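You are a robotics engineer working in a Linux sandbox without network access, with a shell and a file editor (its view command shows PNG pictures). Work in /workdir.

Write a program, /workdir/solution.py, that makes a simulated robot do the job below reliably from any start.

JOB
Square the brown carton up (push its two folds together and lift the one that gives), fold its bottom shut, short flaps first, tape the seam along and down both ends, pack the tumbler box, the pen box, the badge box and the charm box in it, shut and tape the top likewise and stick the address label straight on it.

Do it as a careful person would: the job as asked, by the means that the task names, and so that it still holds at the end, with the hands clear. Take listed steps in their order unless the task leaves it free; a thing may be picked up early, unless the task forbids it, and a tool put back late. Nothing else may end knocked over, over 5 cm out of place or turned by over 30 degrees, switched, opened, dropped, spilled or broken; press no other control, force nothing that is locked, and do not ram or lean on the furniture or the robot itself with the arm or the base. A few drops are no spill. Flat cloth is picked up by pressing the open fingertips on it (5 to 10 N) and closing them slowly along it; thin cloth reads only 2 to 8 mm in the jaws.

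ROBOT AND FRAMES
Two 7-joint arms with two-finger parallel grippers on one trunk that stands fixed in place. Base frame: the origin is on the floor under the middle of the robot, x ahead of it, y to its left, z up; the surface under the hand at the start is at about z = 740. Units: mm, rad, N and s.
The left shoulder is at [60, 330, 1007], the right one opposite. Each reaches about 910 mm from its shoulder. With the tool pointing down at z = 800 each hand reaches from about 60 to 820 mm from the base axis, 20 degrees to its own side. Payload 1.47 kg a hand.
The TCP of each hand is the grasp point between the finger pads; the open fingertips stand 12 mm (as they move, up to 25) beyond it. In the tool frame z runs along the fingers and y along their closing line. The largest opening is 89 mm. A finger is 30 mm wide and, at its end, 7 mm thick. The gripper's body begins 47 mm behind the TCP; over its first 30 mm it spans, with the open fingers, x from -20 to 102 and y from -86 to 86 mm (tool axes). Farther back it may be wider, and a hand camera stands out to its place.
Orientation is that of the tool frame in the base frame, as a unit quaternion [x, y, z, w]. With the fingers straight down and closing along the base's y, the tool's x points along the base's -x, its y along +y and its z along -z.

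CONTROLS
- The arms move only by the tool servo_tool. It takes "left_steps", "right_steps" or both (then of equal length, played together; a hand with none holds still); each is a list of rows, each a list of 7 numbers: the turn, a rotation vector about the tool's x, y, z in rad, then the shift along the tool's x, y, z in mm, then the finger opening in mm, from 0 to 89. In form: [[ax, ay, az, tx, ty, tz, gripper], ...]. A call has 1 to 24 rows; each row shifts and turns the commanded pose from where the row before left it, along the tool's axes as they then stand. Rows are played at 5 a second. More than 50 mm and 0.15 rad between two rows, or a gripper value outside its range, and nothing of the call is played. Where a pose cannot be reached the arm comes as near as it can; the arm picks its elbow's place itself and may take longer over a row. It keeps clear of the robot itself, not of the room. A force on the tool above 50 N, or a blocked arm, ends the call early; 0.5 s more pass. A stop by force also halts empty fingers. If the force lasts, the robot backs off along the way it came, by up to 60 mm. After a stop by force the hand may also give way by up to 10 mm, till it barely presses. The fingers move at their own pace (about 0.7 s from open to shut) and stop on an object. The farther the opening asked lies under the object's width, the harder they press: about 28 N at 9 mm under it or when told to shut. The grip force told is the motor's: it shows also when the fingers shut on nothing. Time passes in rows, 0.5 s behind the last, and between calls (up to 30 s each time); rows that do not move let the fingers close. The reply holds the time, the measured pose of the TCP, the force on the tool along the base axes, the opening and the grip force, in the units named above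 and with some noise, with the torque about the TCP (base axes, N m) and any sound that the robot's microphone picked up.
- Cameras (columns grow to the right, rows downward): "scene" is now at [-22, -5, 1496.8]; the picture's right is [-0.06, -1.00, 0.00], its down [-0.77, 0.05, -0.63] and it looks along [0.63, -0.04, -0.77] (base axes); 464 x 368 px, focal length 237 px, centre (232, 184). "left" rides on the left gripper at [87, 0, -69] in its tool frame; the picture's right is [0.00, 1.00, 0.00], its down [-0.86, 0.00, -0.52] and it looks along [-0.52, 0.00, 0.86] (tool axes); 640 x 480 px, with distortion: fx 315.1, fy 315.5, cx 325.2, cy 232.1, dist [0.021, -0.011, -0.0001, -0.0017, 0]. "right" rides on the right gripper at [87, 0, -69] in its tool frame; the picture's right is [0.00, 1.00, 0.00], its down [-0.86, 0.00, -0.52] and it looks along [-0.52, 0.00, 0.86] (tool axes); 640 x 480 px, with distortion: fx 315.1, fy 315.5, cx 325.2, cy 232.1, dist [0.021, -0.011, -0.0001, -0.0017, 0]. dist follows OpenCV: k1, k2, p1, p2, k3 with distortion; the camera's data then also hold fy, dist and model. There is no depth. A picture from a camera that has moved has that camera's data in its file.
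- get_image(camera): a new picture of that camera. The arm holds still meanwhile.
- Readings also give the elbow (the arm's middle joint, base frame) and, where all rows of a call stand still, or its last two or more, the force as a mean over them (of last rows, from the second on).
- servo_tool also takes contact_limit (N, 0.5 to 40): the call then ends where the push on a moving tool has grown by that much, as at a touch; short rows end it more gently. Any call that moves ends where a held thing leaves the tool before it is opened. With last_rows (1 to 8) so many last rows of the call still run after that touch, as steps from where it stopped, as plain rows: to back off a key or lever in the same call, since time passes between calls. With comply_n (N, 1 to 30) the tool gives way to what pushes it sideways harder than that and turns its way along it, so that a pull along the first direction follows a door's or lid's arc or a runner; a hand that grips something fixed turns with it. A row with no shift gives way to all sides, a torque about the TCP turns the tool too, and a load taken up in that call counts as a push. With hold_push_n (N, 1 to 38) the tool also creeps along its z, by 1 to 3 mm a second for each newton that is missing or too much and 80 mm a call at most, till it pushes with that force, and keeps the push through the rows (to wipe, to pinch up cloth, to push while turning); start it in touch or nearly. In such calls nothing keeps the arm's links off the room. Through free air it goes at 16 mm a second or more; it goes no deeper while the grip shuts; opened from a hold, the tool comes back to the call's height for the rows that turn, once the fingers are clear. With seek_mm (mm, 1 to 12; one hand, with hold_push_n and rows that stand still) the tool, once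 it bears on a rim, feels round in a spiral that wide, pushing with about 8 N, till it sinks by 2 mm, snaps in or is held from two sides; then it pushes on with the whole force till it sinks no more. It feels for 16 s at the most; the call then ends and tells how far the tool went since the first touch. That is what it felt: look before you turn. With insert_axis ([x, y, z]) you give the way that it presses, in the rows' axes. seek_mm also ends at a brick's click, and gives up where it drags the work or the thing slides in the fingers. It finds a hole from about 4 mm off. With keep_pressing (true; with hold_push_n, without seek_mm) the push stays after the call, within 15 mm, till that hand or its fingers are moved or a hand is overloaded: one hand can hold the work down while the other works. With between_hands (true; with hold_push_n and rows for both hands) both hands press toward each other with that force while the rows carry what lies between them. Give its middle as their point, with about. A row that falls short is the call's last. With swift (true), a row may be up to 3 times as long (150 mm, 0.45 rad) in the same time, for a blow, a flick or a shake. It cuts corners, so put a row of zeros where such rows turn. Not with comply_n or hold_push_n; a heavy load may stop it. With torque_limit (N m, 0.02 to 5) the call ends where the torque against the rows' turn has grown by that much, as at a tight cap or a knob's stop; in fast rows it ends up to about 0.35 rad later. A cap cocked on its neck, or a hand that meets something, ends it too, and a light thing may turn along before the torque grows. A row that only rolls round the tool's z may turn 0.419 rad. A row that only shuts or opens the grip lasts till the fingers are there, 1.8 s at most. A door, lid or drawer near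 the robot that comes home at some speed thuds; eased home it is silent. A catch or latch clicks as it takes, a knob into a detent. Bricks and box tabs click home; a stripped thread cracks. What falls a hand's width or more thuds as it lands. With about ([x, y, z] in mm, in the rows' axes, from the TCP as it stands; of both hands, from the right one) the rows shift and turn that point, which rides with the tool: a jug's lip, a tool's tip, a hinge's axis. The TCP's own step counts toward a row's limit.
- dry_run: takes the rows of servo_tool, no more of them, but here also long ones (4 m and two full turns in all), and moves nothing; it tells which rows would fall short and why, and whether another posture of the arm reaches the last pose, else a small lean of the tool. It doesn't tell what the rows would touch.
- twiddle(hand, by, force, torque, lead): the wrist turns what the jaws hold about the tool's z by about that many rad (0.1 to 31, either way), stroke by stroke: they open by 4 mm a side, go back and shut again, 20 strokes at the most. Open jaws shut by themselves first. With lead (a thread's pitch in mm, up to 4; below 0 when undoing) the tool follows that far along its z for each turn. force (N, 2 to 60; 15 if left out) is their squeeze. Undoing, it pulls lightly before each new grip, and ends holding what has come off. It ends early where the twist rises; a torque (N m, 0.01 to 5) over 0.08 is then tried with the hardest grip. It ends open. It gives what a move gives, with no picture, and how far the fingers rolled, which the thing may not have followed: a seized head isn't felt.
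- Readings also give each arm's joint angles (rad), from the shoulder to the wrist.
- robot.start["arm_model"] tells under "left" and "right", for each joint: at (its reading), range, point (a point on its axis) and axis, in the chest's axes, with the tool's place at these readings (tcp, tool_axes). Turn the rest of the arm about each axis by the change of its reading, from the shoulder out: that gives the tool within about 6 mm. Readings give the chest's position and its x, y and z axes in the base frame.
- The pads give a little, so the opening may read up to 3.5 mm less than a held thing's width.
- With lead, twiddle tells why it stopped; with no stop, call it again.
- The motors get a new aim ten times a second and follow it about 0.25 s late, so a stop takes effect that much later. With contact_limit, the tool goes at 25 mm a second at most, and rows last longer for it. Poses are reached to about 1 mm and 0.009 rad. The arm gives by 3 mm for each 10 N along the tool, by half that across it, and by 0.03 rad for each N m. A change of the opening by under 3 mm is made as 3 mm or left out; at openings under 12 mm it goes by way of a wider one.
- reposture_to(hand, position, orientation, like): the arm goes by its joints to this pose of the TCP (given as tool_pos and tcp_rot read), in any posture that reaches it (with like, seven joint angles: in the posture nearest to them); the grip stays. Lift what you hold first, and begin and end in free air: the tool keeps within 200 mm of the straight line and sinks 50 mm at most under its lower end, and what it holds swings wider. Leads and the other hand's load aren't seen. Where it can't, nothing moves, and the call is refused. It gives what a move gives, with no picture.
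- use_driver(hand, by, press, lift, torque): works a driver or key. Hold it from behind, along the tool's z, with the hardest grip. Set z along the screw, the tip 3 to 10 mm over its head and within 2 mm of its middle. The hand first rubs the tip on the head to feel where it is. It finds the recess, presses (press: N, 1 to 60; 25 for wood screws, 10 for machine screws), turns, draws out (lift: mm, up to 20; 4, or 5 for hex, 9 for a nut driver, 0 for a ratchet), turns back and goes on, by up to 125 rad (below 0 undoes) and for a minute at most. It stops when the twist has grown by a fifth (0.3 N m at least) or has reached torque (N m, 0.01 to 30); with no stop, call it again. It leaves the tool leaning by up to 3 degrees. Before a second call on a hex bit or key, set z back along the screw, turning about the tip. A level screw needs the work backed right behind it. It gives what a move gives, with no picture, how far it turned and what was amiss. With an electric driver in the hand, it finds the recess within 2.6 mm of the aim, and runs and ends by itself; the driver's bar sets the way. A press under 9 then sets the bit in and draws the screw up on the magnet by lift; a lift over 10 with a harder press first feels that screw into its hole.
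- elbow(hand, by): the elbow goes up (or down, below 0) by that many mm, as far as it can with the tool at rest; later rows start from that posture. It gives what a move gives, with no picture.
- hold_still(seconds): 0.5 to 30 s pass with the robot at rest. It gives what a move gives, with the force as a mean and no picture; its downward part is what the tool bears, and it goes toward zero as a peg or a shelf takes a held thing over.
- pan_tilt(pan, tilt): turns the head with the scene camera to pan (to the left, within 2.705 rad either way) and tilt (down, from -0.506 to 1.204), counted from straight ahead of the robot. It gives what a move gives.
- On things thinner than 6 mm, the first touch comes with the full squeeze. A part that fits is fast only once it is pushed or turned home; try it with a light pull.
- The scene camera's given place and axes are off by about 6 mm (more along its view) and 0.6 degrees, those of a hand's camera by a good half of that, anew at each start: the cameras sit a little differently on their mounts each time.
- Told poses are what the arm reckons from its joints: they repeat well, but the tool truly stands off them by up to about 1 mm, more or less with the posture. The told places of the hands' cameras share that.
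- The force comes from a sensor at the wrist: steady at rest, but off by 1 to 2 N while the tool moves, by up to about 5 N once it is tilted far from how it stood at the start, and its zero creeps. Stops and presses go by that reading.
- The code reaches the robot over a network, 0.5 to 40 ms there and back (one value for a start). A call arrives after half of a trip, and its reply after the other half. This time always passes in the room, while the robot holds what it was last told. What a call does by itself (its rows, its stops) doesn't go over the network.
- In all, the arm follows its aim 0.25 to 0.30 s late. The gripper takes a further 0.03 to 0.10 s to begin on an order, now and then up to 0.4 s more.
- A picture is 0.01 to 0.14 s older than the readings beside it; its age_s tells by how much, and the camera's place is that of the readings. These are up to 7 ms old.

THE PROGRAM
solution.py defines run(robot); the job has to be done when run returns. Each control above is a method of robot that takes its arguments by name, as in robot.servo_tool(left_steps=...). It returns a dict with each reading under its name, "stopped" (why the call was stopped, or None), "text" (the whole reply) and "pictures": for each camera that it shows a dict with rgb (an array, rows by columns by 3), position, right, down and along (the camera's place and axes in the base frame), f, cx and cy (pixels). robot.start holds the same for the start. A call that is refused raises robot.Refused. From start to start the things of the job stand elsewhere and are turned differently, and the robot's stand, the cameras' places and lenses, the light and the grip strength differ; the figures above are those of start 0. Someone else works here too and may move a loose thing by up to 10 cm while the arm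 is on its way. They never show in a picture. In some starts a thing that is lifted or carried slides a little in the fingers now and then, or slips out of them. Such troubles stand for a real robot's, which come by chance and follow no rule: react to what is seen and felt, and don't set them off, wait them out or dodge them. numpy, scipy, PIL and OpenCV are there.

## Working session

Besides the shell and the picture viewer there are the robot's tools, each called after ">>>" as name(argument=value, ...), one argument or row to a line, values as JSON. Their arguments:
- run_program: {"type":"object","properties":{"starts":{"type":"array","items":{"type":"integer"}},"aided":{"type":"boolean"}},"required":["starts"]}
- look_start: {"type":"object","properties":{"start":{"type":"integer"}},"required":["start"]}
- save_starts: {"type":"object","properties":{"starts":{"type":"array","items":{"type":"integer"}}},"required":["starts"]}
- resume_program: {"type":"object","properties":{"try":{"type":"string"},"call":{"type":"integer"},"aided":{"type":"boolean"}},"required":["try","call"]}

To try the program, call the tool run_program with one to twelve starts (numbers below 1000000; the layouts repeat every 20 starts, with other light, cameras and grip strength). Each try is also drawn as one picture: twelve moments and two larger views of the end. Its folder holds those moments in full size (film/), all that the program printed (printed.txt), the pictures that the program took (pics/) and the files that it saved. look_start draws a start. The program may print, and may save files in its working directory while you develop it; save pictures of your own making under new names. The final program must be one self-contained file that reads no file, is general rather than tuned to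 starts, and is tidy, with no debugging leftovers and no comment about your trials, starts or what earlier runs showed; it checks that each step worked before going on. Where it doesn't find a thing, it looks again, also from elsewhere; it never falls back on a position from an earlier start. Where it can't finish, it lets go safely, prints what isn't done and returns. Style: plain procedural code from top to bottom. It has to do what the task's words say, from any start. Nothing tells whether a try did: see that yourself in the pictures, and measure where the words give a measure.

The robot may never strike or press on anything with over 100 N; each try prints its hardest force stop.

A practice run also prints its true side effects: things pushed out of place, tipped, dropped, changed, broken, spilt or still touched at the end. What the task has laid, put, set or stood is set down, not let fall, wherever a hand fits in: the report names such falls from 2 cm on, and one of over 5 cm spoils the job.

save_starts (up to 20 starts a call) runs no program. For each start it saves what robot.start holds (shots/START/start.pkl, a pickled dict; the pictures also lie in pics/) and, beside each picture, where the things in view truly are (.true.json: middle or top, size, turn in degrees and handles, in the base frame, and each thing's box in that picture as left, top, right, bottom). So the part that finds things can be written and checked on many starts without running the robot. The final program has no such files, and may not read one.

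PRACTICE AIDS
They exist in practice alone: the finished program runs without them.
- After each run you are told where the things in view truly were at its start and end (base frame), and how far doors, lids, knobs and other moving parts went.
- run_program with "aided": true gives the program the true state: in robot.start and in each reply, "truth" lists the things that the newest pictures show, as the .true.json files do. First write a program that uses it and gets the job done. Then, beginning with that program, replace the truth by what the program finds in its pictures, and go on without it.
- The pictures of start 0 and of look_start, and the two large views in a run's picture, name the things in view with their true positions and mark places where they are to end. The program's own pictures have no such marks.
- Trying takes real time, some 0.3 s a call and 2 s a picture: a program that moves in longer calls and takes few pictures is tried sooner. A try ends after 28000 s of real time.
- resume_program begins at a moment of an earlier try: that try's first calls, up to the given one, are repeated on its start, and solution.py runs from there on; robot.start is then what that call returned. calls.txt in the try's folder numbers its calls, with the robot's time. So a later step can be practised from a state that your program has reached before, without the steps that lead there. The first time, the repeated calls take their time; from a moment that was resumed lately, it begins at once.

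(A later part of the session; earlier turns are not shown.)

```bash
cd /workdir/src; cat p5_carton.py p8_run.py
```

```text
# ---------------------------------------------------------------- squaring the carton up

STAND_TURN, WORK_TURN = 92, 120
INVERTED, UPRIGHT = TABLE + 188.5, TABLE + 105.5       # the shut upper face, standing on the top flaps and on the bottom


def fixed_things():
    return others('carton', *BOXES)


def erecting_pose(carton, hand, angle, squeeze, sink=0):
    """The left fingertips push the fold that stays down; the right ones lift the other fold, then pull its corner over."""
    along = heading(carton['turn'])
    lean = np.clip(angle - 25, 0, 48) if hand == 'left' else np.clip((angle - 20) * 0.6, 0, 38)
    axes = frame(-Z * cos(lean) - along * sin(lean), heading(carton['turn'] - 90))
    inward = -SIDE[hand] * (along * cos(lean) - Z * sin(lean))
    fold = 208 - 170 * (1 - cos(min(angle, 90)))
    if hand == 'left':
        height = np.interp(angle, [10, 25], [-0.3, 2.4]) + 14 * sin(lean)
        bulge = (3.5 - max(0, height - 3.5) * cos(angle)) / sin(angle) if angle > 25 else 0
        return carton['at'] + (fold - squeeze + bulge) * along + height * Z - 7 * inward - 25 * axes[:, 2], axes, 0
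    corner = (fold - 240 - 170 * cos(angle) - 3.5 * sin(angle) + squeeze) * along + (5 + 170 * sin(angle) - sink) * Z
    return carton['at'] + corner - 12 * inward - 15.5 * axes[:, 2], axes, 0


def erecting_path(carton, hand):
    path = [erecting_pose(carton, hand, angle, 0) for angle in (2, 30, 60, 90) + (110, 130) * (hand == 'right')]
    first = erecting_pose(carton, hand, 2, -10)
    return [shifted(first, 50 * Z), first] + path


def squeeze_pose(hand, place, turn, roll, pitch, half):
    """The open fingertips bear on an end wall, half from the place; roll is about the line between the hands."""
    outward = SIDE[hand] * heading(turn)
    up = spin(heading(turn), roll) @ Z
    axes = frame(-outward * cos(pitch) - up * sin(pitch), up)
    return place + half * outward - 22.5 * axes[:, 2] + 12 * np.sign(pitch) * (up - axes[:, 0]), axes, 45


def squeezing_path(hand, stages):
    """A hand's whole way: from beside the carton, through the stages, and off it again."""
    first, last = (shifted(squeeze_pose(hand, *stage, 150), 15 * Z) for stage in (stages[0], stages[-1]))
    return [first, *[squeeze_pose(hand, *stage, 115) for stage in stages], last]


def air_place():
    return point(state['work place'] + [-35, 10, 0], TABLE + 215)


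def standing_stages(place, turn):
    """A quarter turn that stands the lying tube on its top flaps; it is gripped 29.5 mm off its middle."""
    goal = point(state['work place'] + 29.5 * heading(STAND_TURN - 90) - 20 * X, TABLE + 136)
    return ([(point(place, TABLE + height), turn, -40, 25) for height in (118, 190)]
            + [(air_place(), STAND_TURN, roll, 25) for roll in (-40, -10, 20, 50)]
            + [(goal + height * Z, STAND_TURN, 50, 25) for height in (60, 0)])


def swivelling_stages(place, turn, grip=136):
    """Turns the standing carton to the heading in which both arms can work on it."""
    return [(point(at, TABLE + grip + height), toward, 0, 35) for at, height, toward in (
        (place, 0, turn), (place, 30, turn), (state['work place'], 30, WORK_TURN), (state['work place'], 0, WORK_TURN))]


def flipping_stages(place, turn):
    """A half turn from the top flaps onto the taped bottom."""
    goal = point(state['work place'], TABLE + 73)
    return ([(point(place, TABLE + height), turn, 180, -35) for height in (116, 166)]
            + [(air_place(), 100, roll, np.interp(roll, [0, 40, 140, 180], [35, 20, -20, -35])) for roll in range(180, -1, -10)]
            + [(goal + height * Z, WORK_TURN, 0, 35) for height in (80, 0)])


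def room_at_work_place():
    """Points that the carton and the hands take up low over the table at the work place."""
    place = state['work place']
    flip = flipping_stages(place, WORK_TURN)
    ends = [flip[0], flip[-1], standing_stages(place, WORK_TURN)[-1]]
    hands = swept([squeeze_pose(hand, *stage, half) for hand in HANDS for stage in ends for half in (115, 150)])
    return np.vstack([hands, points_of(block(place, WORK_TURN, (LENGTH + 20, WIDTH + 20, 187))),
                      points_of(block(place - 20 * X, STAND_TURN, (LENGTH + 20, WIDTH + 20, 187))),
                      points_of(block(air_place(), 100, (LENGTH, 160, 30))) + 35 * Z])


def choose_work_place():
    costs = {}
    for x in range(470, 571, 10):
        for y in range(-260, -149, 10):
            state['work place'] = point((x, y), TABLE)
            room = gaps(room_at_work_place(), fixed_things()).min()
            too_far = stretch('right', squeeze_pose('right', point((x, y), INVERTED + 50), WORK_TURN, 0, 42, 150)) - 690
            costs[x, y] = np.hypot(x - 505, y + 230) + 10 * max(0, 25 - room, too_far, state['table'][0] + 125 - x)
    state['work place'] = point(min(costs, key=costs.get), TABLE)


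def tube_of(carton):
    return carton['at'] - 95 * heading(carton['turn'])


def room_for_erecting(carton):
    grips = [squeeze_pose(hand, *standing_stages(tube_of(carton), carton['turn'])[0], half) for hand in HANDS for half in (115, 150)]
    return swept(filled_in(erecting_path(carton, 'left')) + filled_in(erecting_path(carton, 'right')) + grips)


def can_erect(carton, margin):
    stages = standing_stages(tube_of(carton), carton['turn'])
    return (gaps(room_for_erecting(carton), fixed_things()).min() > 3
            and all(on_table(erecting_pose(carton, hand, 2, 0)[0], 20) and reachable(hand, erecting_path(carton, hand), margin)
                    and reachable(hand, squeezing_path(hand, stages), margin) for hand in HANDS))


def dragging_paths(way):
    """For each hand, the poses of fingertips that press on the flat carton all the way, as far apart as can be."""
    choices = {hand: [] for hand in HANDS}
    for hand in HANDS:
        for local in [np.array([a, b, 8]) for a in range(-180, 181, 60) for b in range(-110, 111, 55)]:
            places = [stage['at'] + spin(Z, stage['turn']) @ local for stage in way]
            side = unit(point(np.mean(places, axis=0) - shoulder(hand), 0))
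            path = [tips_on(place, Z, frame(-Z + 0.45 * side, side), 0) for place in places]
            if (all(on_table(place, 25) and 320 < stretch(hand, pose) < 670 for place, pose in zip(places, path))
                    and clearance(path, fixed_things()) > 15):
                choices[hand].append(path)
    pairs = [(min(a[0][1] - b[0][1] for a, b in zip(left, right)), left, right) for left in choices['left'] for right in choices['right']]
    pairs = [pair for pair in pairs if pair[0] > 150]
    best = max(pairs, key=lambda pair: np.linalg.norm(pair[1][0][0] - pair[2][0][0]), default=None)
    return best and dict(zip(HANDS, best[1:]))


def plan_drag(carton):
    """The shortest slide and turn to a place where the carton can be squared up, else a part of that turn."""
    near = state['table'][0]
    turns = sorted({carton['turn'] + np.clip(wrap(turn - carton['turn']), -70, 70) for turn in range(70, 121, 10)})
    goals = [block((x, y), turn, FLAT) for x in np.arange(near + 130, near + 280, 20) for y in range(-360, -139, 20) for turn in turns]
    goals.sort(key=lambda goal: np.linalg.norm(goal['at'] - carton['at']) + 2 * abs(goal['turn'] - carton['turn']))
    room = min(15, gaps(points_of(carton), fixed_things()).min() - 1)
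    for margin, goal in itertools.product((0.15, 0.1), goals):
        way = [block(carton['at'] + share * (goal['at'] - carton['at']), carton['turn'] + share * (goal['turn'] - carton['turn']), FLAT)
               for share in np.linspace(0, 1, 9)]
        if gaps(np.vstack([points_of(stage) for stage in way]), fixed_things()).min() < room:
            continue
        paths = dragging_paths(way)
        if paths and (abs(goal['turn'] - 95) > 30 or all(can_erect(dict(goal, turn=goal['turn'] + more), margin) for more in (8, -8, 0))):
            return way, paths
    raise RuntimeError('the flat carton cannot be brought within reach of both hands')


def line_up_carton():
    """Clears the room for the work, and drags the flat carton round if it lies badly for the two hands."""
    for drags in range(6):
        carton = things['carton']
        if can_erect(carton, 0.08 if drags else 0.15):
            clear_work_room(np.vstack([room_at_work_place(), room_for_erecting(carton), points_of(carton)]))
            return
        way, paths = plan_drag(carton)
        clear_work_room(np.vstack([room_at_work_place(), room_for_erecting(way[-1]), *map(points_of, way)]))
        for hand in HANDS:
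            insist(travel(hand, shifted(paths[hand][0], 30 * Z), *paths[hand]))
        for hand in HANDS:
            bear_down(hand, paths[hand][0], 13)
        move({hand: [shifted(pose, aim(hand)[0] - paths[hand][0][0]) for pose in paths[hand]] for hand in HANDS}, step=10)
        for hand in HANDS:
            back_off(hand, shifted(aim(hand), 100 * Z))
        find_flat_carton()
    raise RuntimeError('the flat carton could not be lined up')


def lying_form(angle):
    """The tube on its long wall, with its short walls raised by that angle."""
    shift = -170 * cos(angle) * X
    bottom = cuboid((LENGTH, 272, 0)) - shift / 2
    return (LENGTH + abs(shift[0]), 272, WIDTH), [(np.vstack([bottom, bottom + shift + WIDTH * sin(angle) * Z]), 1)]


def raise_fold(carton):
    """Pushes the two folds together and lifts the right one; False if it did not come up."""
    def pose_of(hand, *stage):
        return erecting_pose(carton, hand, *stage)
    for hand in HANDS:
        insist(travel(hand, *erecting_path(carton, hand)))
    stopped = (both(pose_of, (2, -10), contact_limit=10)
               or both(pose_of, (2, 8), (2.5, 16), (3.5, 16), (5, 15), (7, 13), (10, 10), (14, 7), (20, 5), step=4))
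    if not stopped and force('right') @ heading(carton['turn']) < -2.5:
        return not both(pose_of, *[(angle, 4 if angle < 70 else 3) for angle in range(30, 91, 10)], step=12)
    for hand in HANDS:
        away = 20 * SIDE[hand] * heading(carton['turn']) + 20 * (hand == 'left') * Z
        back_off(hand, shifted(aim(hand), away), shifted(aim(hand), away + 120 * Z))
    return False


def square_up():
    for _ in range(4):
        line_up_carton()
        carton = things['carton']
        find_flat_carton()
        if np.linalg.norm(things['carton']['at'] - carton['at']) < 15:
            carton = things['carton']
            if raise_fold(carton):
                break
            find_flat_carton()
    else:
        raise RuntimeError('the carton did not open')
    along = heading(carton['turn'])
    things['carton'] = block(tube_of(carton), carton['turn'], (LENGTH, 272, WIDTH))
    go('right', erecting_pose(carton, 'right', 90, 3, 3))
    back_off('left', shifted(aim('left'), 10 * along + 25 * Z), shifted(aim('left'), 110 * along + 200 * Z))
    go('right', *[erecting_pose(carton, 'right', angle, 1, 3) for angle in (100, 110, 120, 129)], step=10)
    wait(15)       # the creases take a set while they are bent past square
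    go('right', *[erecting_pose(carton, 'right', angle, -2, -2) for angle in range(120, 69, -10)], step=12)
    back_off('right', shifted(aim('right'), 60 * Z - 50 * along))
    state['carton forms'] = [lying_form(angle) for angle in (85, 50, 10)]
    find('carton')
    things['carton']['turn'] = 90 + wrap(things['carton']['turn'] - 90, 180)
    if things['carton']['form']:
        raise RuntimeError('the carton did not stay square')


def persist(step, *arguments):
    """Runs a step on the carton. If it fails with the carton standing, looks at it anew and runs the step again."""
    for attempts_left in (2, 1, 0):
        try:
            return step(*arguments)
        except RuntimeError as trouble:
            if not attempts_left or state.get('carton held'):
                raise
            print('A step is tried again: %s.' % trouble)
        for hand in HANDS:
            back_off(hand, shifted(aim(hand), 100 * Z))
        find_carton()


def turn_carton(stages_from, form):
    """Squeezes the carton between both hands, carries it through the stages and sets it down."""
    def pose_of(hand, stage, half=115, height=0):
        return shifted(squeeze_pose(hand, *stage, half), height * Z)
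    stages = stages_from(things['carton']['at'], things['carton']['turn'])
    for hand in HANDS:
        insist(travel(hand, *squeezing_path(hand, stages)))
    stopped = both(pose_of, (stages[0], 140)) or both(pose_of, (stages[0],), step=4)
    if stopped or min(SIDE[hand] * force(hand) @ heading(stages[0][1]) for hand in HANDS) < 7:
        release_carton()
        raise RuntimeError('the hands found no hold on the carton')
    state['carton held'] = True
    insist(both(pose_of, *[(stage,) for stage in stages[1:-1]], (stages[-1], 115, 18), step=20, twist=5))
    both(pose_of, (stages[-1], 115, -4), step=2, contact_limit=4)
    release_carton()
    state['carton forms'] = [form]
    things['carton'] = block(*stages[-1][:2], form[0])


def release_carton():
    line = unit(point(aim('left')[0] - aim('right')[0], 0))
    for distance, step in ((14, 3), (22, 20)):
        move({hand: [shifted(aim(hand), distance * SIDE[hand] * line)] for hand in HANDS}, step=step)
    state['carton held'] = False


def find_carton():
    view = find('carton')
    things['carton']['turn'] = WORK_TURN + wrap(things['carton']['turn'] - WORK_TURN, 180)
    return view


def open_form(height, filling):
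    """The carton with its upper flaps standing; what shows inside it, up to the height filling, does not count."""
    return (LENGTH, WIDTH, height), [(cuboid((LENGTH - 6, WIDTH - 6, height)), 1), (cuboid((LENGTH - 7, WIDTH - 7, filling)), 0)]


def stand_carton():
    persist(turn_carton, standing_stages, open_form(271, 0))
    things['carton']['at'] = state['work place'] - 20 * X
    persist(turn_carton, swivelling_stages, open_form(271, 0))
    find_carton()
    true_up_camera()


def flip_carton():
    persist(turn_carton, flipping_stages, open_form(188, 60))
    find_carton()


# ---------------------------------------------------------------- folding the flaps

def pitched(outward, pitch):
    """Tool axes for a hand that comes from outward, pointing down by pitch, with its camera up."""
    return frame(-outward * cos(pitch) - Z * sin(pitch), Z * cos(pitch) - outward * sin(pitch))


def fold_short_flaps(top):
    """Both hands bend the short flaps past level and hold them there, so that they stay low."""
    def pose_of(hand, angle, gap=0):
        outward = SIDE[hand] * heading(things['carton']['turn'])
        along, normal = Z * cos(angle) - outward * sin(angle), outward * cos(angle) + Z * sin(angle)
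        place = in_carton(121.7 * SIDE[hand], 0, top - 5.5) + 55 * along + (1.75 + gap) * normal
        return tips_on(place, normal, pitched(outward, np.interp(angle, [0, 90, 135], [42, 50, 62])), 50)
    for hand in HANDS:
        insist(travel(hand, *[pose_of(hand, *stage) for stage in ((0, 25), (0,), (45,), (90,), (110,), (50,), (40, 100))]))
    stopped = both(pose_of, (0, 5)) or both(pose_of, *[(angle,) for angle in range(10, 91, 10)], step=12)
    down = not stopped and all(force(hand)[2] < 14 for hand in HANDS)
    if down:
        both(pose_of, (100,), (110,), step=5, contact_limit=8)
        wait(12)
    both(pose_of, *[(angle, 3) for angle in range(100, 49, -10)], step=12)
    both(pose_of, (40, 100))
    if not down:
        raise RuntimeError('the short flaps would not go down')


def edge_pose(hand, top, angle, lift=0):
    """The fingertips bear on the free edge of a long flap: the left ones on the near flap, the right ones on the far one."""
    along, across = heading(things['carton']['turn']), heading(things['carton']['turn'] - 90)
    place, lean = (100, -0.65) if hand == 'left' else (-40, 0.2)
    depth = np.interp(angle, [0, 3, 8, 20, 30, 45, 60, 90], [2.5, 5, 7, 7, 5, 3.2, 2.5, 2])
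    edge = in_carton(place, -SIDE[hand] * (86.7 - 85 * sin(angle) + 1.75 * cos(angle)), top - 1.8 + 85 * cos(angle) + 1.75 * sin(angle))
    return tips_on(edge + (lift - depth) * Z, Z, frame(-Z + lean * along, across), 0)


def fold_long_flaps(top):
    """While the right hand keeps the short flaps down, the left folds the near flap; then the right folds the far one."""
    angles = (0, 3, 8, 14, 20, 30, 45, 60, 75, 90)
    paths = {hand: [edge_pose(hand, top, 0, 15)] + [edge_pose(hand, top, angle) for angle in angles] for hand in HANDS}
    keep_down = [(in_carton(0, 35, top + height), frame(-Z, heading(things['carton']['turn'] - 90)), 89) for height in (125, 50, 1.5)]
    insist(travel('right', *keep_down, keep_down[0], *paths['right']))
    insist(travel('left', *paths['left']))
    insist(go('right', keep_down[1]) or go('right', keep_down[2], step=8))
    for hand in HANDS:
        insist(go(hand, *paths[hand], step=6))
        if force(hand)[2] > 15:
            raise RuntimeError('a long flap would not go down')
        if hand == 'left':
            back_off('right', opened(keep_down[0], 40), edge_pose('right', top, 0, 25))
        wait(5)
        back_off(hand, *[edge_pose(hand, top, angle, 6) for angle in (80, 65, 50, 40)], edge_pose(hand, top, 40, 70))


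def folded_form(top):
    """The carton with its long flaps sprung half open again."""
    height = top - TABLE
    flaps = [np.vstack([cuboid((240, 0, 0), (0, 87 * side), height), cuboid((240, 0, 0), (0, 20 * side), height + 52)])
             for side in (-1, 1)]
    return (LENGTH, WIDTH, height + 60), [(part, 1) for part in [cuboid((LENGTH, WIDTH, height - 2))] + flaps]


def fold_flaps(top):
    persist(fold_short_flaps, top)
    persist(fold_long_flaps, top)
    state['carton forms'] = [folded_form(top)]
    find_carton()


def centre_carton(top):
    """Brings the folded carton back to the work place if it has been pushed off it."""
    carton = things['carton']
    if np.linalg.norm(carton['at'] - state['work place']) > 14 or abs(carton['turn'] - WORK_TURN) > 4:
        persist(turn_carton, lambda *placing: swivelling_stages(*placing, 136 if top == INVERTED else 73), folded_form(top))
        find_carton()


# ---------------------------------------------------------------- the job

def let_go():
    """Sets down whatever is still held and takes both hands away."""
    if state.get('carton held'):
        move({hand: [shifted(aim(hand), (TABLE + 60 - aim(hand)[0][2]) * Z)] for hand in HANDS}, contact_limit=5)
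        release_carton()
    if 'gun home' in state and 'gun' not in things:
        lay_gun_down()
    for hand in HANDS:
        if len(state['load'][hand]):
            lower(hand, shifted(aim(hand), (TABLE + 50 - aim(hand)[0][2]) * Z))
            release(hand, reading(hand, 'width') + 12)
        back_off(hand, raised(hand, aim(hand), 1020))
        park(hand)


def run(robot):
    begin(robot)
    steps = [('finding the things', survey), ('choosing a place to work', choose_work_place),
             ('squaring the carton up', square_up), ('standing it on its top flaps', stand_carton),
             ('folding the bottom', fold_flaps, INVERTED), ('taping the bottom', tape_seam, INVERTED),
             ('turning the carton over', flip_carton), ('packing the boxes', pack_boxes),
             ('folding the top', fold_flaps, UPRIGHT), ('taping the top', tape_seam, UPRIGHT),
             ('sticking the label on', stick_label)]
    try:
        while steps:
            steps[0][1](*steps[0][2:])
            steps.pop(0)
        print('The carton is packed, taped and labelled.')
    except Exception as trouble:
        print('Stopped: %s. Not done: %s.' % (trouble, ', '.join(step[0] for step in steps)))
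    try:
        let_go()
    except Exception as trouble:
        print('The hands could not be parked: %s.' % trouble)
```

```bash
cd /workdir/src; cat p4_boxes.py p3_find.py
```

```text
# ---------------------------------------------------------------- carrying boxes

def grip_on(box, grasp, wider=0):
    """A grasp is the camera's side from the box's heading, the lean and the shift toward that side."""
    side, lean, shift = grasp
    toward = heading(box['turn'] + side)
    axes = frame(-Z * cos(lean) - toward * sin(lean), toward)
    width = box['size'][int(side % 180 == 0)]
    tips = box['at'] + shift * toward + (max(4, box['size'][2] - 32) + 15 * abs(sin(lean))) * Z
    return opened(tips_at(tips, axes, width), min(89, width + wider))


def over(pose, height=110):
    return shifted(pose, -height * pose[1][:, 2])


def grasps_of(box):
    for side in (0, 180, 90, 270):
        length, width = box['size'][:2] if side % 180 == 0 else box['size'][1::-1]
        if width < 75:
            for shift in (0, -30, 30, -55, 55) if length > 100 else (0,):
                for lean in (0, -15, 15, -30, -42):
                    yield side, lean, shift


def grip_room(hand, name, box, grasp):
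    """The clearance of a grasp from all other things, less a margin for each touch at this box; 0 if it is beyond the arm."""
    pose = grip_on(box, grasp, 22)
    if not 300 < max(stretch(hand, pose), stretch(hand, over(pose))) < 700:
        return 0
    return clearance([over(pose, height) for height in (0, 25, 50, 80, 110)], others(name)) - 4 * state['touches'].count(name)


def grip_path(box, grasp):
    return [over(grip_on(box, grasp, 22)), grip_on(box, grasp, 22)]


def packing_grasp(name, box, room):
    """The handiest grasp for the right hand with that much room, or None.

    In the carton the camera has to point inward, and the hand has to lean away from the end wall.
    """
    lean, handy = (0, 70) if box['size'][0] > 100 else (15, -15)
    sides = (0, 180, 90, 270) if box['size'][0] == box['size'][1] else (0, 180)
    for grasp in [(side, lean, 0) for side in sorted(sides, key=lambda side: abs(wrap(box['turn'] + side - handy)))]:
        if grip_room('right', name, box, grasp) > room and reachable('right', grip_path(box, grasp), 0.08 + room / 100):
            return grasp
    return None


def is_free(name, goal):
    body, (near, left) = points_of(goal), state['table']
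    return body[:, 0].min() > near + 20 and body[:, 1].max() < left - 20 and gaps(body, others(name)).min() > 25


def hemmed_in(name, box):
    """Whether the carton, once it stands at the work place, would keep both hands from gripping a box."""
    carton = [block(state['work place'], WORK_TURN, (LENGTH, WIDTH, 188))]
    return gaps(points_of(box), carton).min() < 75 and not any(
        grip_room(hand, name, box, grasp) > 10 and clearance(filled_in(grip_path(box, grasp)), carton) > 10
        for hand in HANDS for grasp in grasps_of(box))


def plan_move(name, *rooms):
    """A hand, a grasp (at the box's middle if possible) and a free place outside the room for the work, or None.

    At that place the right hand has one of these rooms to take the box for packing; a room of 0 waives that.
    """
    box, (near, left) = things[name], state['table']
    options = [(min(15, grip_room(hand, name, box, grasp)), hand, grasp) for hand in HANDS for grasp in grasps_of(box)]
    options.sort(key=lambda option: abs(option[2][1]) / 10 + abs(option[2][2]) / 20 - option[0])
    goals = [block((x, y), turn, box['size']) for x in np.arange(near + 60, near + 430, 30)
             for y in np.arange(-150, left - 60, 30) for turn in range(0, 180, 30)]
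    goals = [goal for goal in goals if is_free(name, goal) and gaps(state['work room'], [goal]).min() > 20]
    goals.sort(key=lambda goal: abs(np.linalg.norm((goal['at'] - shoulder('right'))[:2]) - 560))
    for centred in (True, False):
        grips = [(hand, grasp) for room, hand, grasp in options if room > 5 and centred == (grasp[2] == 0)]
        grips = [(hand, grasp) for hand, grasp in grips[:10] if reachable(hand, grip_path(box, grasp))]
        for room, goal, (hand, grasp) in itertools.product(rooms, goals, grips):
            if (grip_room(hand, name, goal, grasp) > 10 and (not room or packing_grasp(name, goal, room))
                    and not hemmed_in(name, goal) and reachable(hand, grip_path(goal, grasp))):
                return hand, grasp, goal
    return None


def ways_out(name):
    """The shifts that bring a box which cannot be gripped to a place where it can."""
    box = things[name]
    room = min(8, gaps(points_of(box), others(name)).min() - 1)
    for shift in [distance * heading(toward) for distance in (40, 80, 120, 160, 200) for toward in range(60, 301, 15)]:
        goal = dict(box, at=box['at'] + shift)
        if (is_free(name, goal) and gaps(points_of(box) + np.linspace(0, shift, 9)[:, None], others(name)).min() >= room
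                and max(grip_room(hand, name, goal, grasp) for hand in HANDS for grasp in grasps_of(goal)) >= 18):
            yield shift


def slide(name, shifts, newtons):
    """Presses the fingertips on top of a thing and draws it by the first of these shifts that a hand can make."""
    thing = things[name]
    for shift in shifts:
        options = []
        for hand, lean, aside, camera in itertools.product(HANDS, (15, 30, 45), (0, -35, 35), (0, 90, -90)):
            outward = bearing(thing['at'] - shoulder(hand)) + aside
            axes = frame(heading(outward) * sin(lean) - Z * cos(lean), heading(outward + camera))
            first = tips_on(thing['at'] + thing['size'][2] * Z, Z, axes, 0)
            path = [shifted(first, 30 * Z), first, shifted(first, shift)]
            if max(stretch(hand, pose) for pose in path) < 700:
                options.append((clearance(filled_in(path), others(name)), hand, path))
        for room, hand, path in sorted(options, key=lambda option: -min(option[0], 25))[:4]:
            if room > 6 and reachable(hand, path):
                make_way(hand, *path)
                insist(travel(hand, *path))
                bear_down(hand, path[1], newtons)
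                go(hand, shifted(aim(hand), shift), step=8)
                back_off(hand, shifted(aim(hand), 30 * Z))
                things[name] = dict(thing, at=thing['at'] + shift)
                return
    raise RuntimeError('the %s cannot be reached or has no free place' % name)


def seize(hand, name, grasp, onward):
    """Takes a box after a last look at it. False if it was not there or did not stay in the jaws."""
    box = things[name]
    make_way(hand, grip_on(box, grasp), *onward)
    insist(travel(hand, *grip_path(box, grasp)))
    found = spot(picture(hand), name)
    if not found or found['form'] != box['form'] or np.linalg.norm(found['at'] - box['at']) > 15:
        return False
    period = 90 if box['size'][0] == box['size'][1] else 180
    if found['clear']:
        box.update(at=found['at'], turn=box['turn'] + wrap(found['turn'] - box['turn'], period))
    grip, width = grip_on(box, grasp, 22), grip_on(box, grasp)[2]
    if go(hand, over(grip), over(grip, 25 + box['size'][2] / 2), step=25) or go(hand, grip, contact_limit=8):
        state['touches'].append(name)
    else:
        set_jaws(hand, width - 9)
        grip = opened(grip, width - 9)
        if holds(hand, width) and not go(hand, over(grip, 20), step=7) and not go(hand, over(grip)) and holds(hand, width):
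            state['load'][hand] = (points_of(things.pop(name)) - grip[0]) @ grip[1]
            return True
    set_jaws(hand, min(89, width + 22))
    back_off(hand, over(aim(hand)))
    return False


def holds(hand, width):
    return abs(reading(hand, 'width') + 1 - width) < 5 and reading(hand, 'finger_force') > 8


def lower(hand, pose):
    """Lowers what the hand holds till it stands. Gives how far above the pose that was."""
    if not go(hand, shifted(pose, 12 * Z), contact_limit=5):
        go(hand, shifted(pose, -36 * Z), step=1.5, contact_limit=4)
    return measured(hand)[0][2] - pose[0][2]


def release(hand, opening):
    set_jaws(hand, min(89, opening))
    state['load'][hand] = ()


def carry(name, hand, grasp, goal, entry, slack):
    """Carries a box to a place, which it comes down to from the height entry.

    If it is stopped more than slack above that place, it goes back to where it stood.
    """
    source, width = things[name], grip_on(goal, grasp)[2]
    place = grip_on(goal, grasp, -9)
    above = shifted(place, (entry - goal['at'][2]) * Z)
    if not seize(hand, name, grasp, [above]):
        return
    if (travel(hand, above, place) or not holds(hand, width) or lower(hand, place) > slack) and holds(hand, width):
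        back_off(hand, raised(hand, aim(hand), above[0][2]))
        goal, place = source, grip_on(source, grasp, -9)
        above = shifted(place, 70 * Z)
        insist(travel(hand, above, place))
        lower(hand, place)
    release(hand, width + 9)
    back_off(hand, shifted(aim(hand), max(0, above[0][2] + 40 - aim(hand)[0][2]) * Z))
    things[name] = dict(goal, form=source['form'])


def move_aside(name):
    plan = plan_move(name, 16, 7) or plan_move(name, 0)
    if plan:
        carry(name, *plan, TABLE + 70, 18)
    else:
        slide(name, ways_out(name), 7)
    find(name)


def make_room_for(name):
    """Moves another box out of a place where the right hand could take this one."""
    work_room = state['work room']
    for other in [other for other in BOXES if other in things and other != name]:
        box = things.pop(other)
        plan = plan_move(name, 16, 7)
        things[other] = box
        if plan:
            state['work room'] = np.vstack([work_room, points_of(dict(plan[2], size=plan[2]['size'] + 50 * Y))])
            move_aside(other)
            state['work room'] = work_room
            return


def lay_flat(name):
    """Takes a box that stands on end by its top and tips it over a bottom edge; if there is no room, moves it."""
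    box = things[name]
    for hand, side in itertools.product(HANDS, (90, 270, 0, 180)):
        grasp, way = (side, 45, 0), -heading(box['turn'] + side)
        depth, width = box['size'][:2] if side % 180 == 0 else box['size'][1::-1]
        edge, (place, axes, opening) = box['at'] + way * depth / 2, grip_on(box, grasp, -9)
        turns = [spin(np.cross(Z, way), angle) for angle in range(0, 91, 15)]
        arc = [(edge + turn @ (place - edge), turn @ axes, opening) for turn in turns]
        path = [opened(pose, width + 22) for pose in (over(arc[0]), *arc, over(arc[-1]))]
        goal = block(edge + way * box['size'][2] / 2, bearing(way), (box['size'][2], width, depth))
        if is_free(name, goal) and clearance(path, others(name)) > 10 and reachable(hand, path):
            make_way(hand, *path)
            insist(travel(hand, *path))
            if not go(hand, path[1], contact_limit=8):
                set_jaws(hand, opening)
                go(hand, *arc, step=10, twist=4)
            set_jaws(hand, width + 22)
            back_off(hand, over(aim(hand)))
            things[name] = goal
            return find(name)
    return move_aside(name)


def clear_work_room(points):
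    """Moves the boxes that stand in the room which the next steps need."""
    state['work room'] = points[points[:, 2] < TABLE + 90]
    for _ in range(10):
        in_the_way = [name for name in BOXES if gaps(state['work room'], [things[name]]).min() < 8 or hemmed_in(name, things[name])]
        if not in_the_way:
            return
        move_aside(in_the_way[0])
    raise RuntimeError('the boxes could not be moved out of the way')


# ---------------------------------------------------------------- packing

def in_carton(along, across, height):
    """A point from the carton's middle: along its seam, across it away from the robot, and at a height."""
    carton = things['carton']
    return point(carton['at'] + along * heading(carton['turn']) + across * heading(carton['turn'] - 90), height)


def push_to_near_wall():
    """Slides the tumbler box from the middle of the carton to its near wall, which makes room for the others."""
    along, across = heading(things['carton']['turn']), heading(things['carton']['turn'] - 90)
    path = [tips_at(in_carton(-33, place, height), frame(-Z * cos(tilt) + across * sin(tilt), along), 0)
            for place, height, tilt in ((52, 960, 20), (52, 810, 20), (52, 785, 20), (42, 782, 14), (34, 778, 6),
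                                        (26, 772, 0), (15, 770, -5), (0, 770, -8), (-17, 770, -8), (-8, 775, -4), (0, 980, 0))]
    insist(travel('right', *path))
    if not go('right', path[1], step=15) and not go('right', path[2], contact_limit=6):
        go('right', *path[3:-2], step=5, contact_limit=10)
        back_off('right', path[-2])
    back_off('right', shifted(aim('right'), (1005 - aim('right')[0][2]) * Z))


def inside(name):
    """Whether a box shows within the carton's walls, seen from above."""
    view = look('right', in_carton(0, 0, TABLE + 187), 260)
    floor = np.array([[in_carton(along, across, TABLE + 40) for along in range(-120, 121, 4)] for across in range(-84, 85, 4)])
    return 16 * sample(view, coloured(view, name), floor).sum() > 500


def pack(name, along, height):
    """Sets a box down in the carton; the long ones go to its right end and the small ones to its left."""
    across = {'tumbler box': -4, 'pen box': 12}.get(name, 0)
    for _ in range(8):
        box = things[name]
        if box['size'][2] > 60:
            lay_flat(name)
            continue
        grasp = packing_grasp(name, box, 7)
        if grasp is None:
            if not plan_move(name, 7):
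                make_room_for(name)
            move_aside(name)
            continue
        goal = dict(box, at=in_carton(along, across, height), turn=things['carton']['turn'] - 180 * (along > 0) - grasp[0])
        carry(name, 'right', grasp, goal, TABLE + 220, TABLE + 102 - height - box['size'][2])
        if inside(name):
            return things.pop(name)
        things[name] = box
        find_carton()
        find(name)
    raise RuntimeError('the %s could not be packed' % name)


def pack_boxes():
    floor = TABLE + 7
    state['work room'] = points_of(dict(things['carton'], size=things['carton']['size'] + 20))
    pack('tumbler box', -33, floor)
    push_to_near_wall()
    pack('pen box', -33, floor)
    badge = pack('badge box', 82, floor)
    pack('charm box', 74, floor + badge['size'][2])
    find_carton()


# ---------------------------------------------------------------- finding things

BOXES = {'tumbler box': (160, 56, 56), 'pen box': (155, 32, 24), 'badge box': (56, 56, 30), 'charm box': (70, 48, 24)}
FLAT = (410, 272, 13)
LENGTH, WIDTH = 247, 177
LABEL = (114, 76)


def solid(size):
    return size, [(cuboid(size), 1)]


def forms_of(name):
    """The ways in which a thing can show, each a size and a shape."""
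    if name == 'carton':
        return state['carton forms']
    if name == 'gun':
        hub = np.array([np.array([33.5, 12, 57]) + 36 * heading(angle) for angle in range(0, 360, 15)])
        plate = np.array([(-42, -26, 60), (68, -27, 60), (150, 50, 60), (-42, 32, 60)])
        roll_up = [(cuboid((123, 19, 31), (-87, -13), 16), 1), (hub, 1)]
        plate_up = [(cuboid((123, 19, 31), (-87, 15), 12), 1), (hub * [1, -1, 1], 1), (plate, 0)]
        on_edge = [(cuboid((123, 31, 22), foot=8), 1)]       # the handle alone
        return [((310, 126, 60), shape) for shape in ([roll_up, plate_up, on_edge] if 'gun home' in state else [roll_up])]
    if name == 'label block':
        return [((117, 104, 92), [(cuboid((58, 96, 89)), 1), (cuboid((76, 116, 12)), 1), (cuboid((117, 78, 0), foot=90), 0)])]
    a, b, c = BOXES[name]
    return [solid(size) for size in dict.fromkeys([(a, b, c), (a, c, b), (b, c, a)])]


def spot(view, name):
    """The best match of a thing in a picture as a block, or None."""
    sizes, shapes = zip(*forms_of(name))
    turns = range(0, 360 if name == 'gun' else 180, 45)
    places = blobs(view, name, sizes[0][2] / 2)[:{'gun': 3, 'label block': 6}.get(name, 1)]
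    matches = [match(view, name, shapes, place, turns) for place in places]
    matches = [found for found in matches if found['seen'] > 0.15 and on_table(found['at'])]
    if not matches:
        return None
    best = max(matches, key=lambda found: found['sum'] * found['seen'])
    return dict(block(best['at'], best['turn'], sizes[best['shape']]), form=best['shape'],
                clear=best['whole'] and best['seen'] > 0.7)


def viewpoint(target, distance, side, tilt):
    """The pose from which the hand's camera sees a target, a little above its picture's middle."""
    axes = frame(heading(side) * sin(tilt + 24) - Z * cos(tilt + 24), heading(side))
    return target - distance * (heading(side) * sin(tilt) - Z * cos(tilt)) - axes @ CAMERA_AT, axes, 89


def look(hand, target, distance, tilt=0, aside=0):
    """A picture from as near to that tilt as the arm and the things around allow."""
    side = bearing(target - shoulder(hand)) + aside
    tilts = [*range(tilt, 60, 5), *range(tilt - 5, -30, -5)]
    poses = [viewpoint(target, distance + more, side, other) for more in (0, 80) for other in tilts]
    for pose in poses:
        if 300 < stretch(hand, pose) < 680 and clearance([pose], others()) > 30:
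            make_way(hand, pose)
            travel(hand, pose)
            break
    return picture(hand)


def make_way(hand, *poses):
    """Parks the other hand if it is near these poses and not at work."""
    other = HANDS[hand == 'left']
    forearm = np.linspace(aim(other)[0], reading(other, 'elbow'), 6)
    near = min(np.linalg.norm(forearm - pose[0], axis=1).min() for pose in poses) < 400
    if near and np.linalg.norm(force(other)) < 5:
        park(other)


def nearer_hand(place):
    return 'left' if place[1] > -60 else 'right'


def search_places():
    near, left = state['table']
    return [np.array([near + x, left - y, TABLE]) for y in (230, 600, 970) for x in (400, 150)]


def find(name):
    """Looks where a thing was last, then where the head camera shows it, then all over the table."""
    height = forms_of(name)[0][0][2]
    distance, tilt = {'carton': (400 if height < 50 else 310, 0), 'label block': (280, 25)}.get(name, (330, 0))
    for target in ([things[name]['at']] if name in things else []) + [None] + search_places():
        if target is None:
            found = spot(picture('scene'), name)
            if not found:
                continue
            target = found['at']
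        for aside in (0, 0, 50, -50):
            view = look(nearer_hand(target), point(target, TABLE + height), distance, tilt, aside)
            found = spot(view, name)
            if not found:
                break
            if found['clear']:
                things[name] = found
                if np.linalg.norm(found['at'] - target) < 60:
                    return view
            target = found['at']
    raise RuntimeError('the %s was not found' % name)


def find_flat_carton():
    """Its heading points to the fold that lies 170 mm from the slot in the upper layer."""
    state['carton forms'] = [solid(FLAT)]
    view = find('carton')
    carton = things['carton']
    along, across = heading(carton['turn']), heading(carton['turn'] + 90)
    lines = np.array([[carton['at'] + 12 * Z + a * along + b * across for b in np.r_[-128:-58:4, 58:128:4]]
                      for a in np.r_[-47:-22, 23:48]])
    light = sample(view, view['value'], lines).mean(1).reshape(2, -1)
    darkness = 1 - light.min(1) / np.median(light, axis=1)
    carton['turn'] = 90 + wrap(carton['turn'] + 180 * (darkness[0] > darkness[1]) - 90)


def true_up_camera():
    """Two looks at the carton from opposite sides tell how far the right camera sits off its given place."""
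    carton, places = things['carton'], []
    for aside in (90, -90):
        found = spot(look('right', carton['at'] + carton['size'][2] * Z, 300, 0, aside), 'carton')
        places += [found['at']] if found and found['clear'] else []
    if len(places) == 2 and np.linalg.norm(places[1] - places[0]) < 25:
        state['camera_error']['right'] += measured('right')[1].T @ (places[1] - places[0]) / 2
        carton['at'] = np.mean(places, axis=0)


def survey():
    """Finds the table and all that stands on it."""
    for hand in HANDS:
        park(hand)
    view = picture('scene')
    near, left = state['table'] = find_table(view)
    state['fixtures'] = [block((near + 660 + step / 2, left - 620), 0, (400 - step, 460, 45 + 1.4 * step))
                         for step in range(0, 170, 32)]       # the poster that leans at the back
    state['fixtures'].append(block((500, left - 1410), 0, (2000, 200, 1000)))        # the wall on the right
    state['carton forms'] = [solid(FLAT)]
    for name in ('carton', 'gun', 'label block', *BOXES):
        found = spot(view, name)
        if found:
            things[name] = found
    find('gun')
    state['gun home'] = things['gun']
    find_flat_carton()
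    find('label block')
    view = look('left', np.array([near + 290, left - 280, TABLE]), 430)
    for name in BOXES:
        found = spot(view, name)
        if found and found['clear'] and found['form'] == 0:
            things[name] = found
        else:
            find(name)
```

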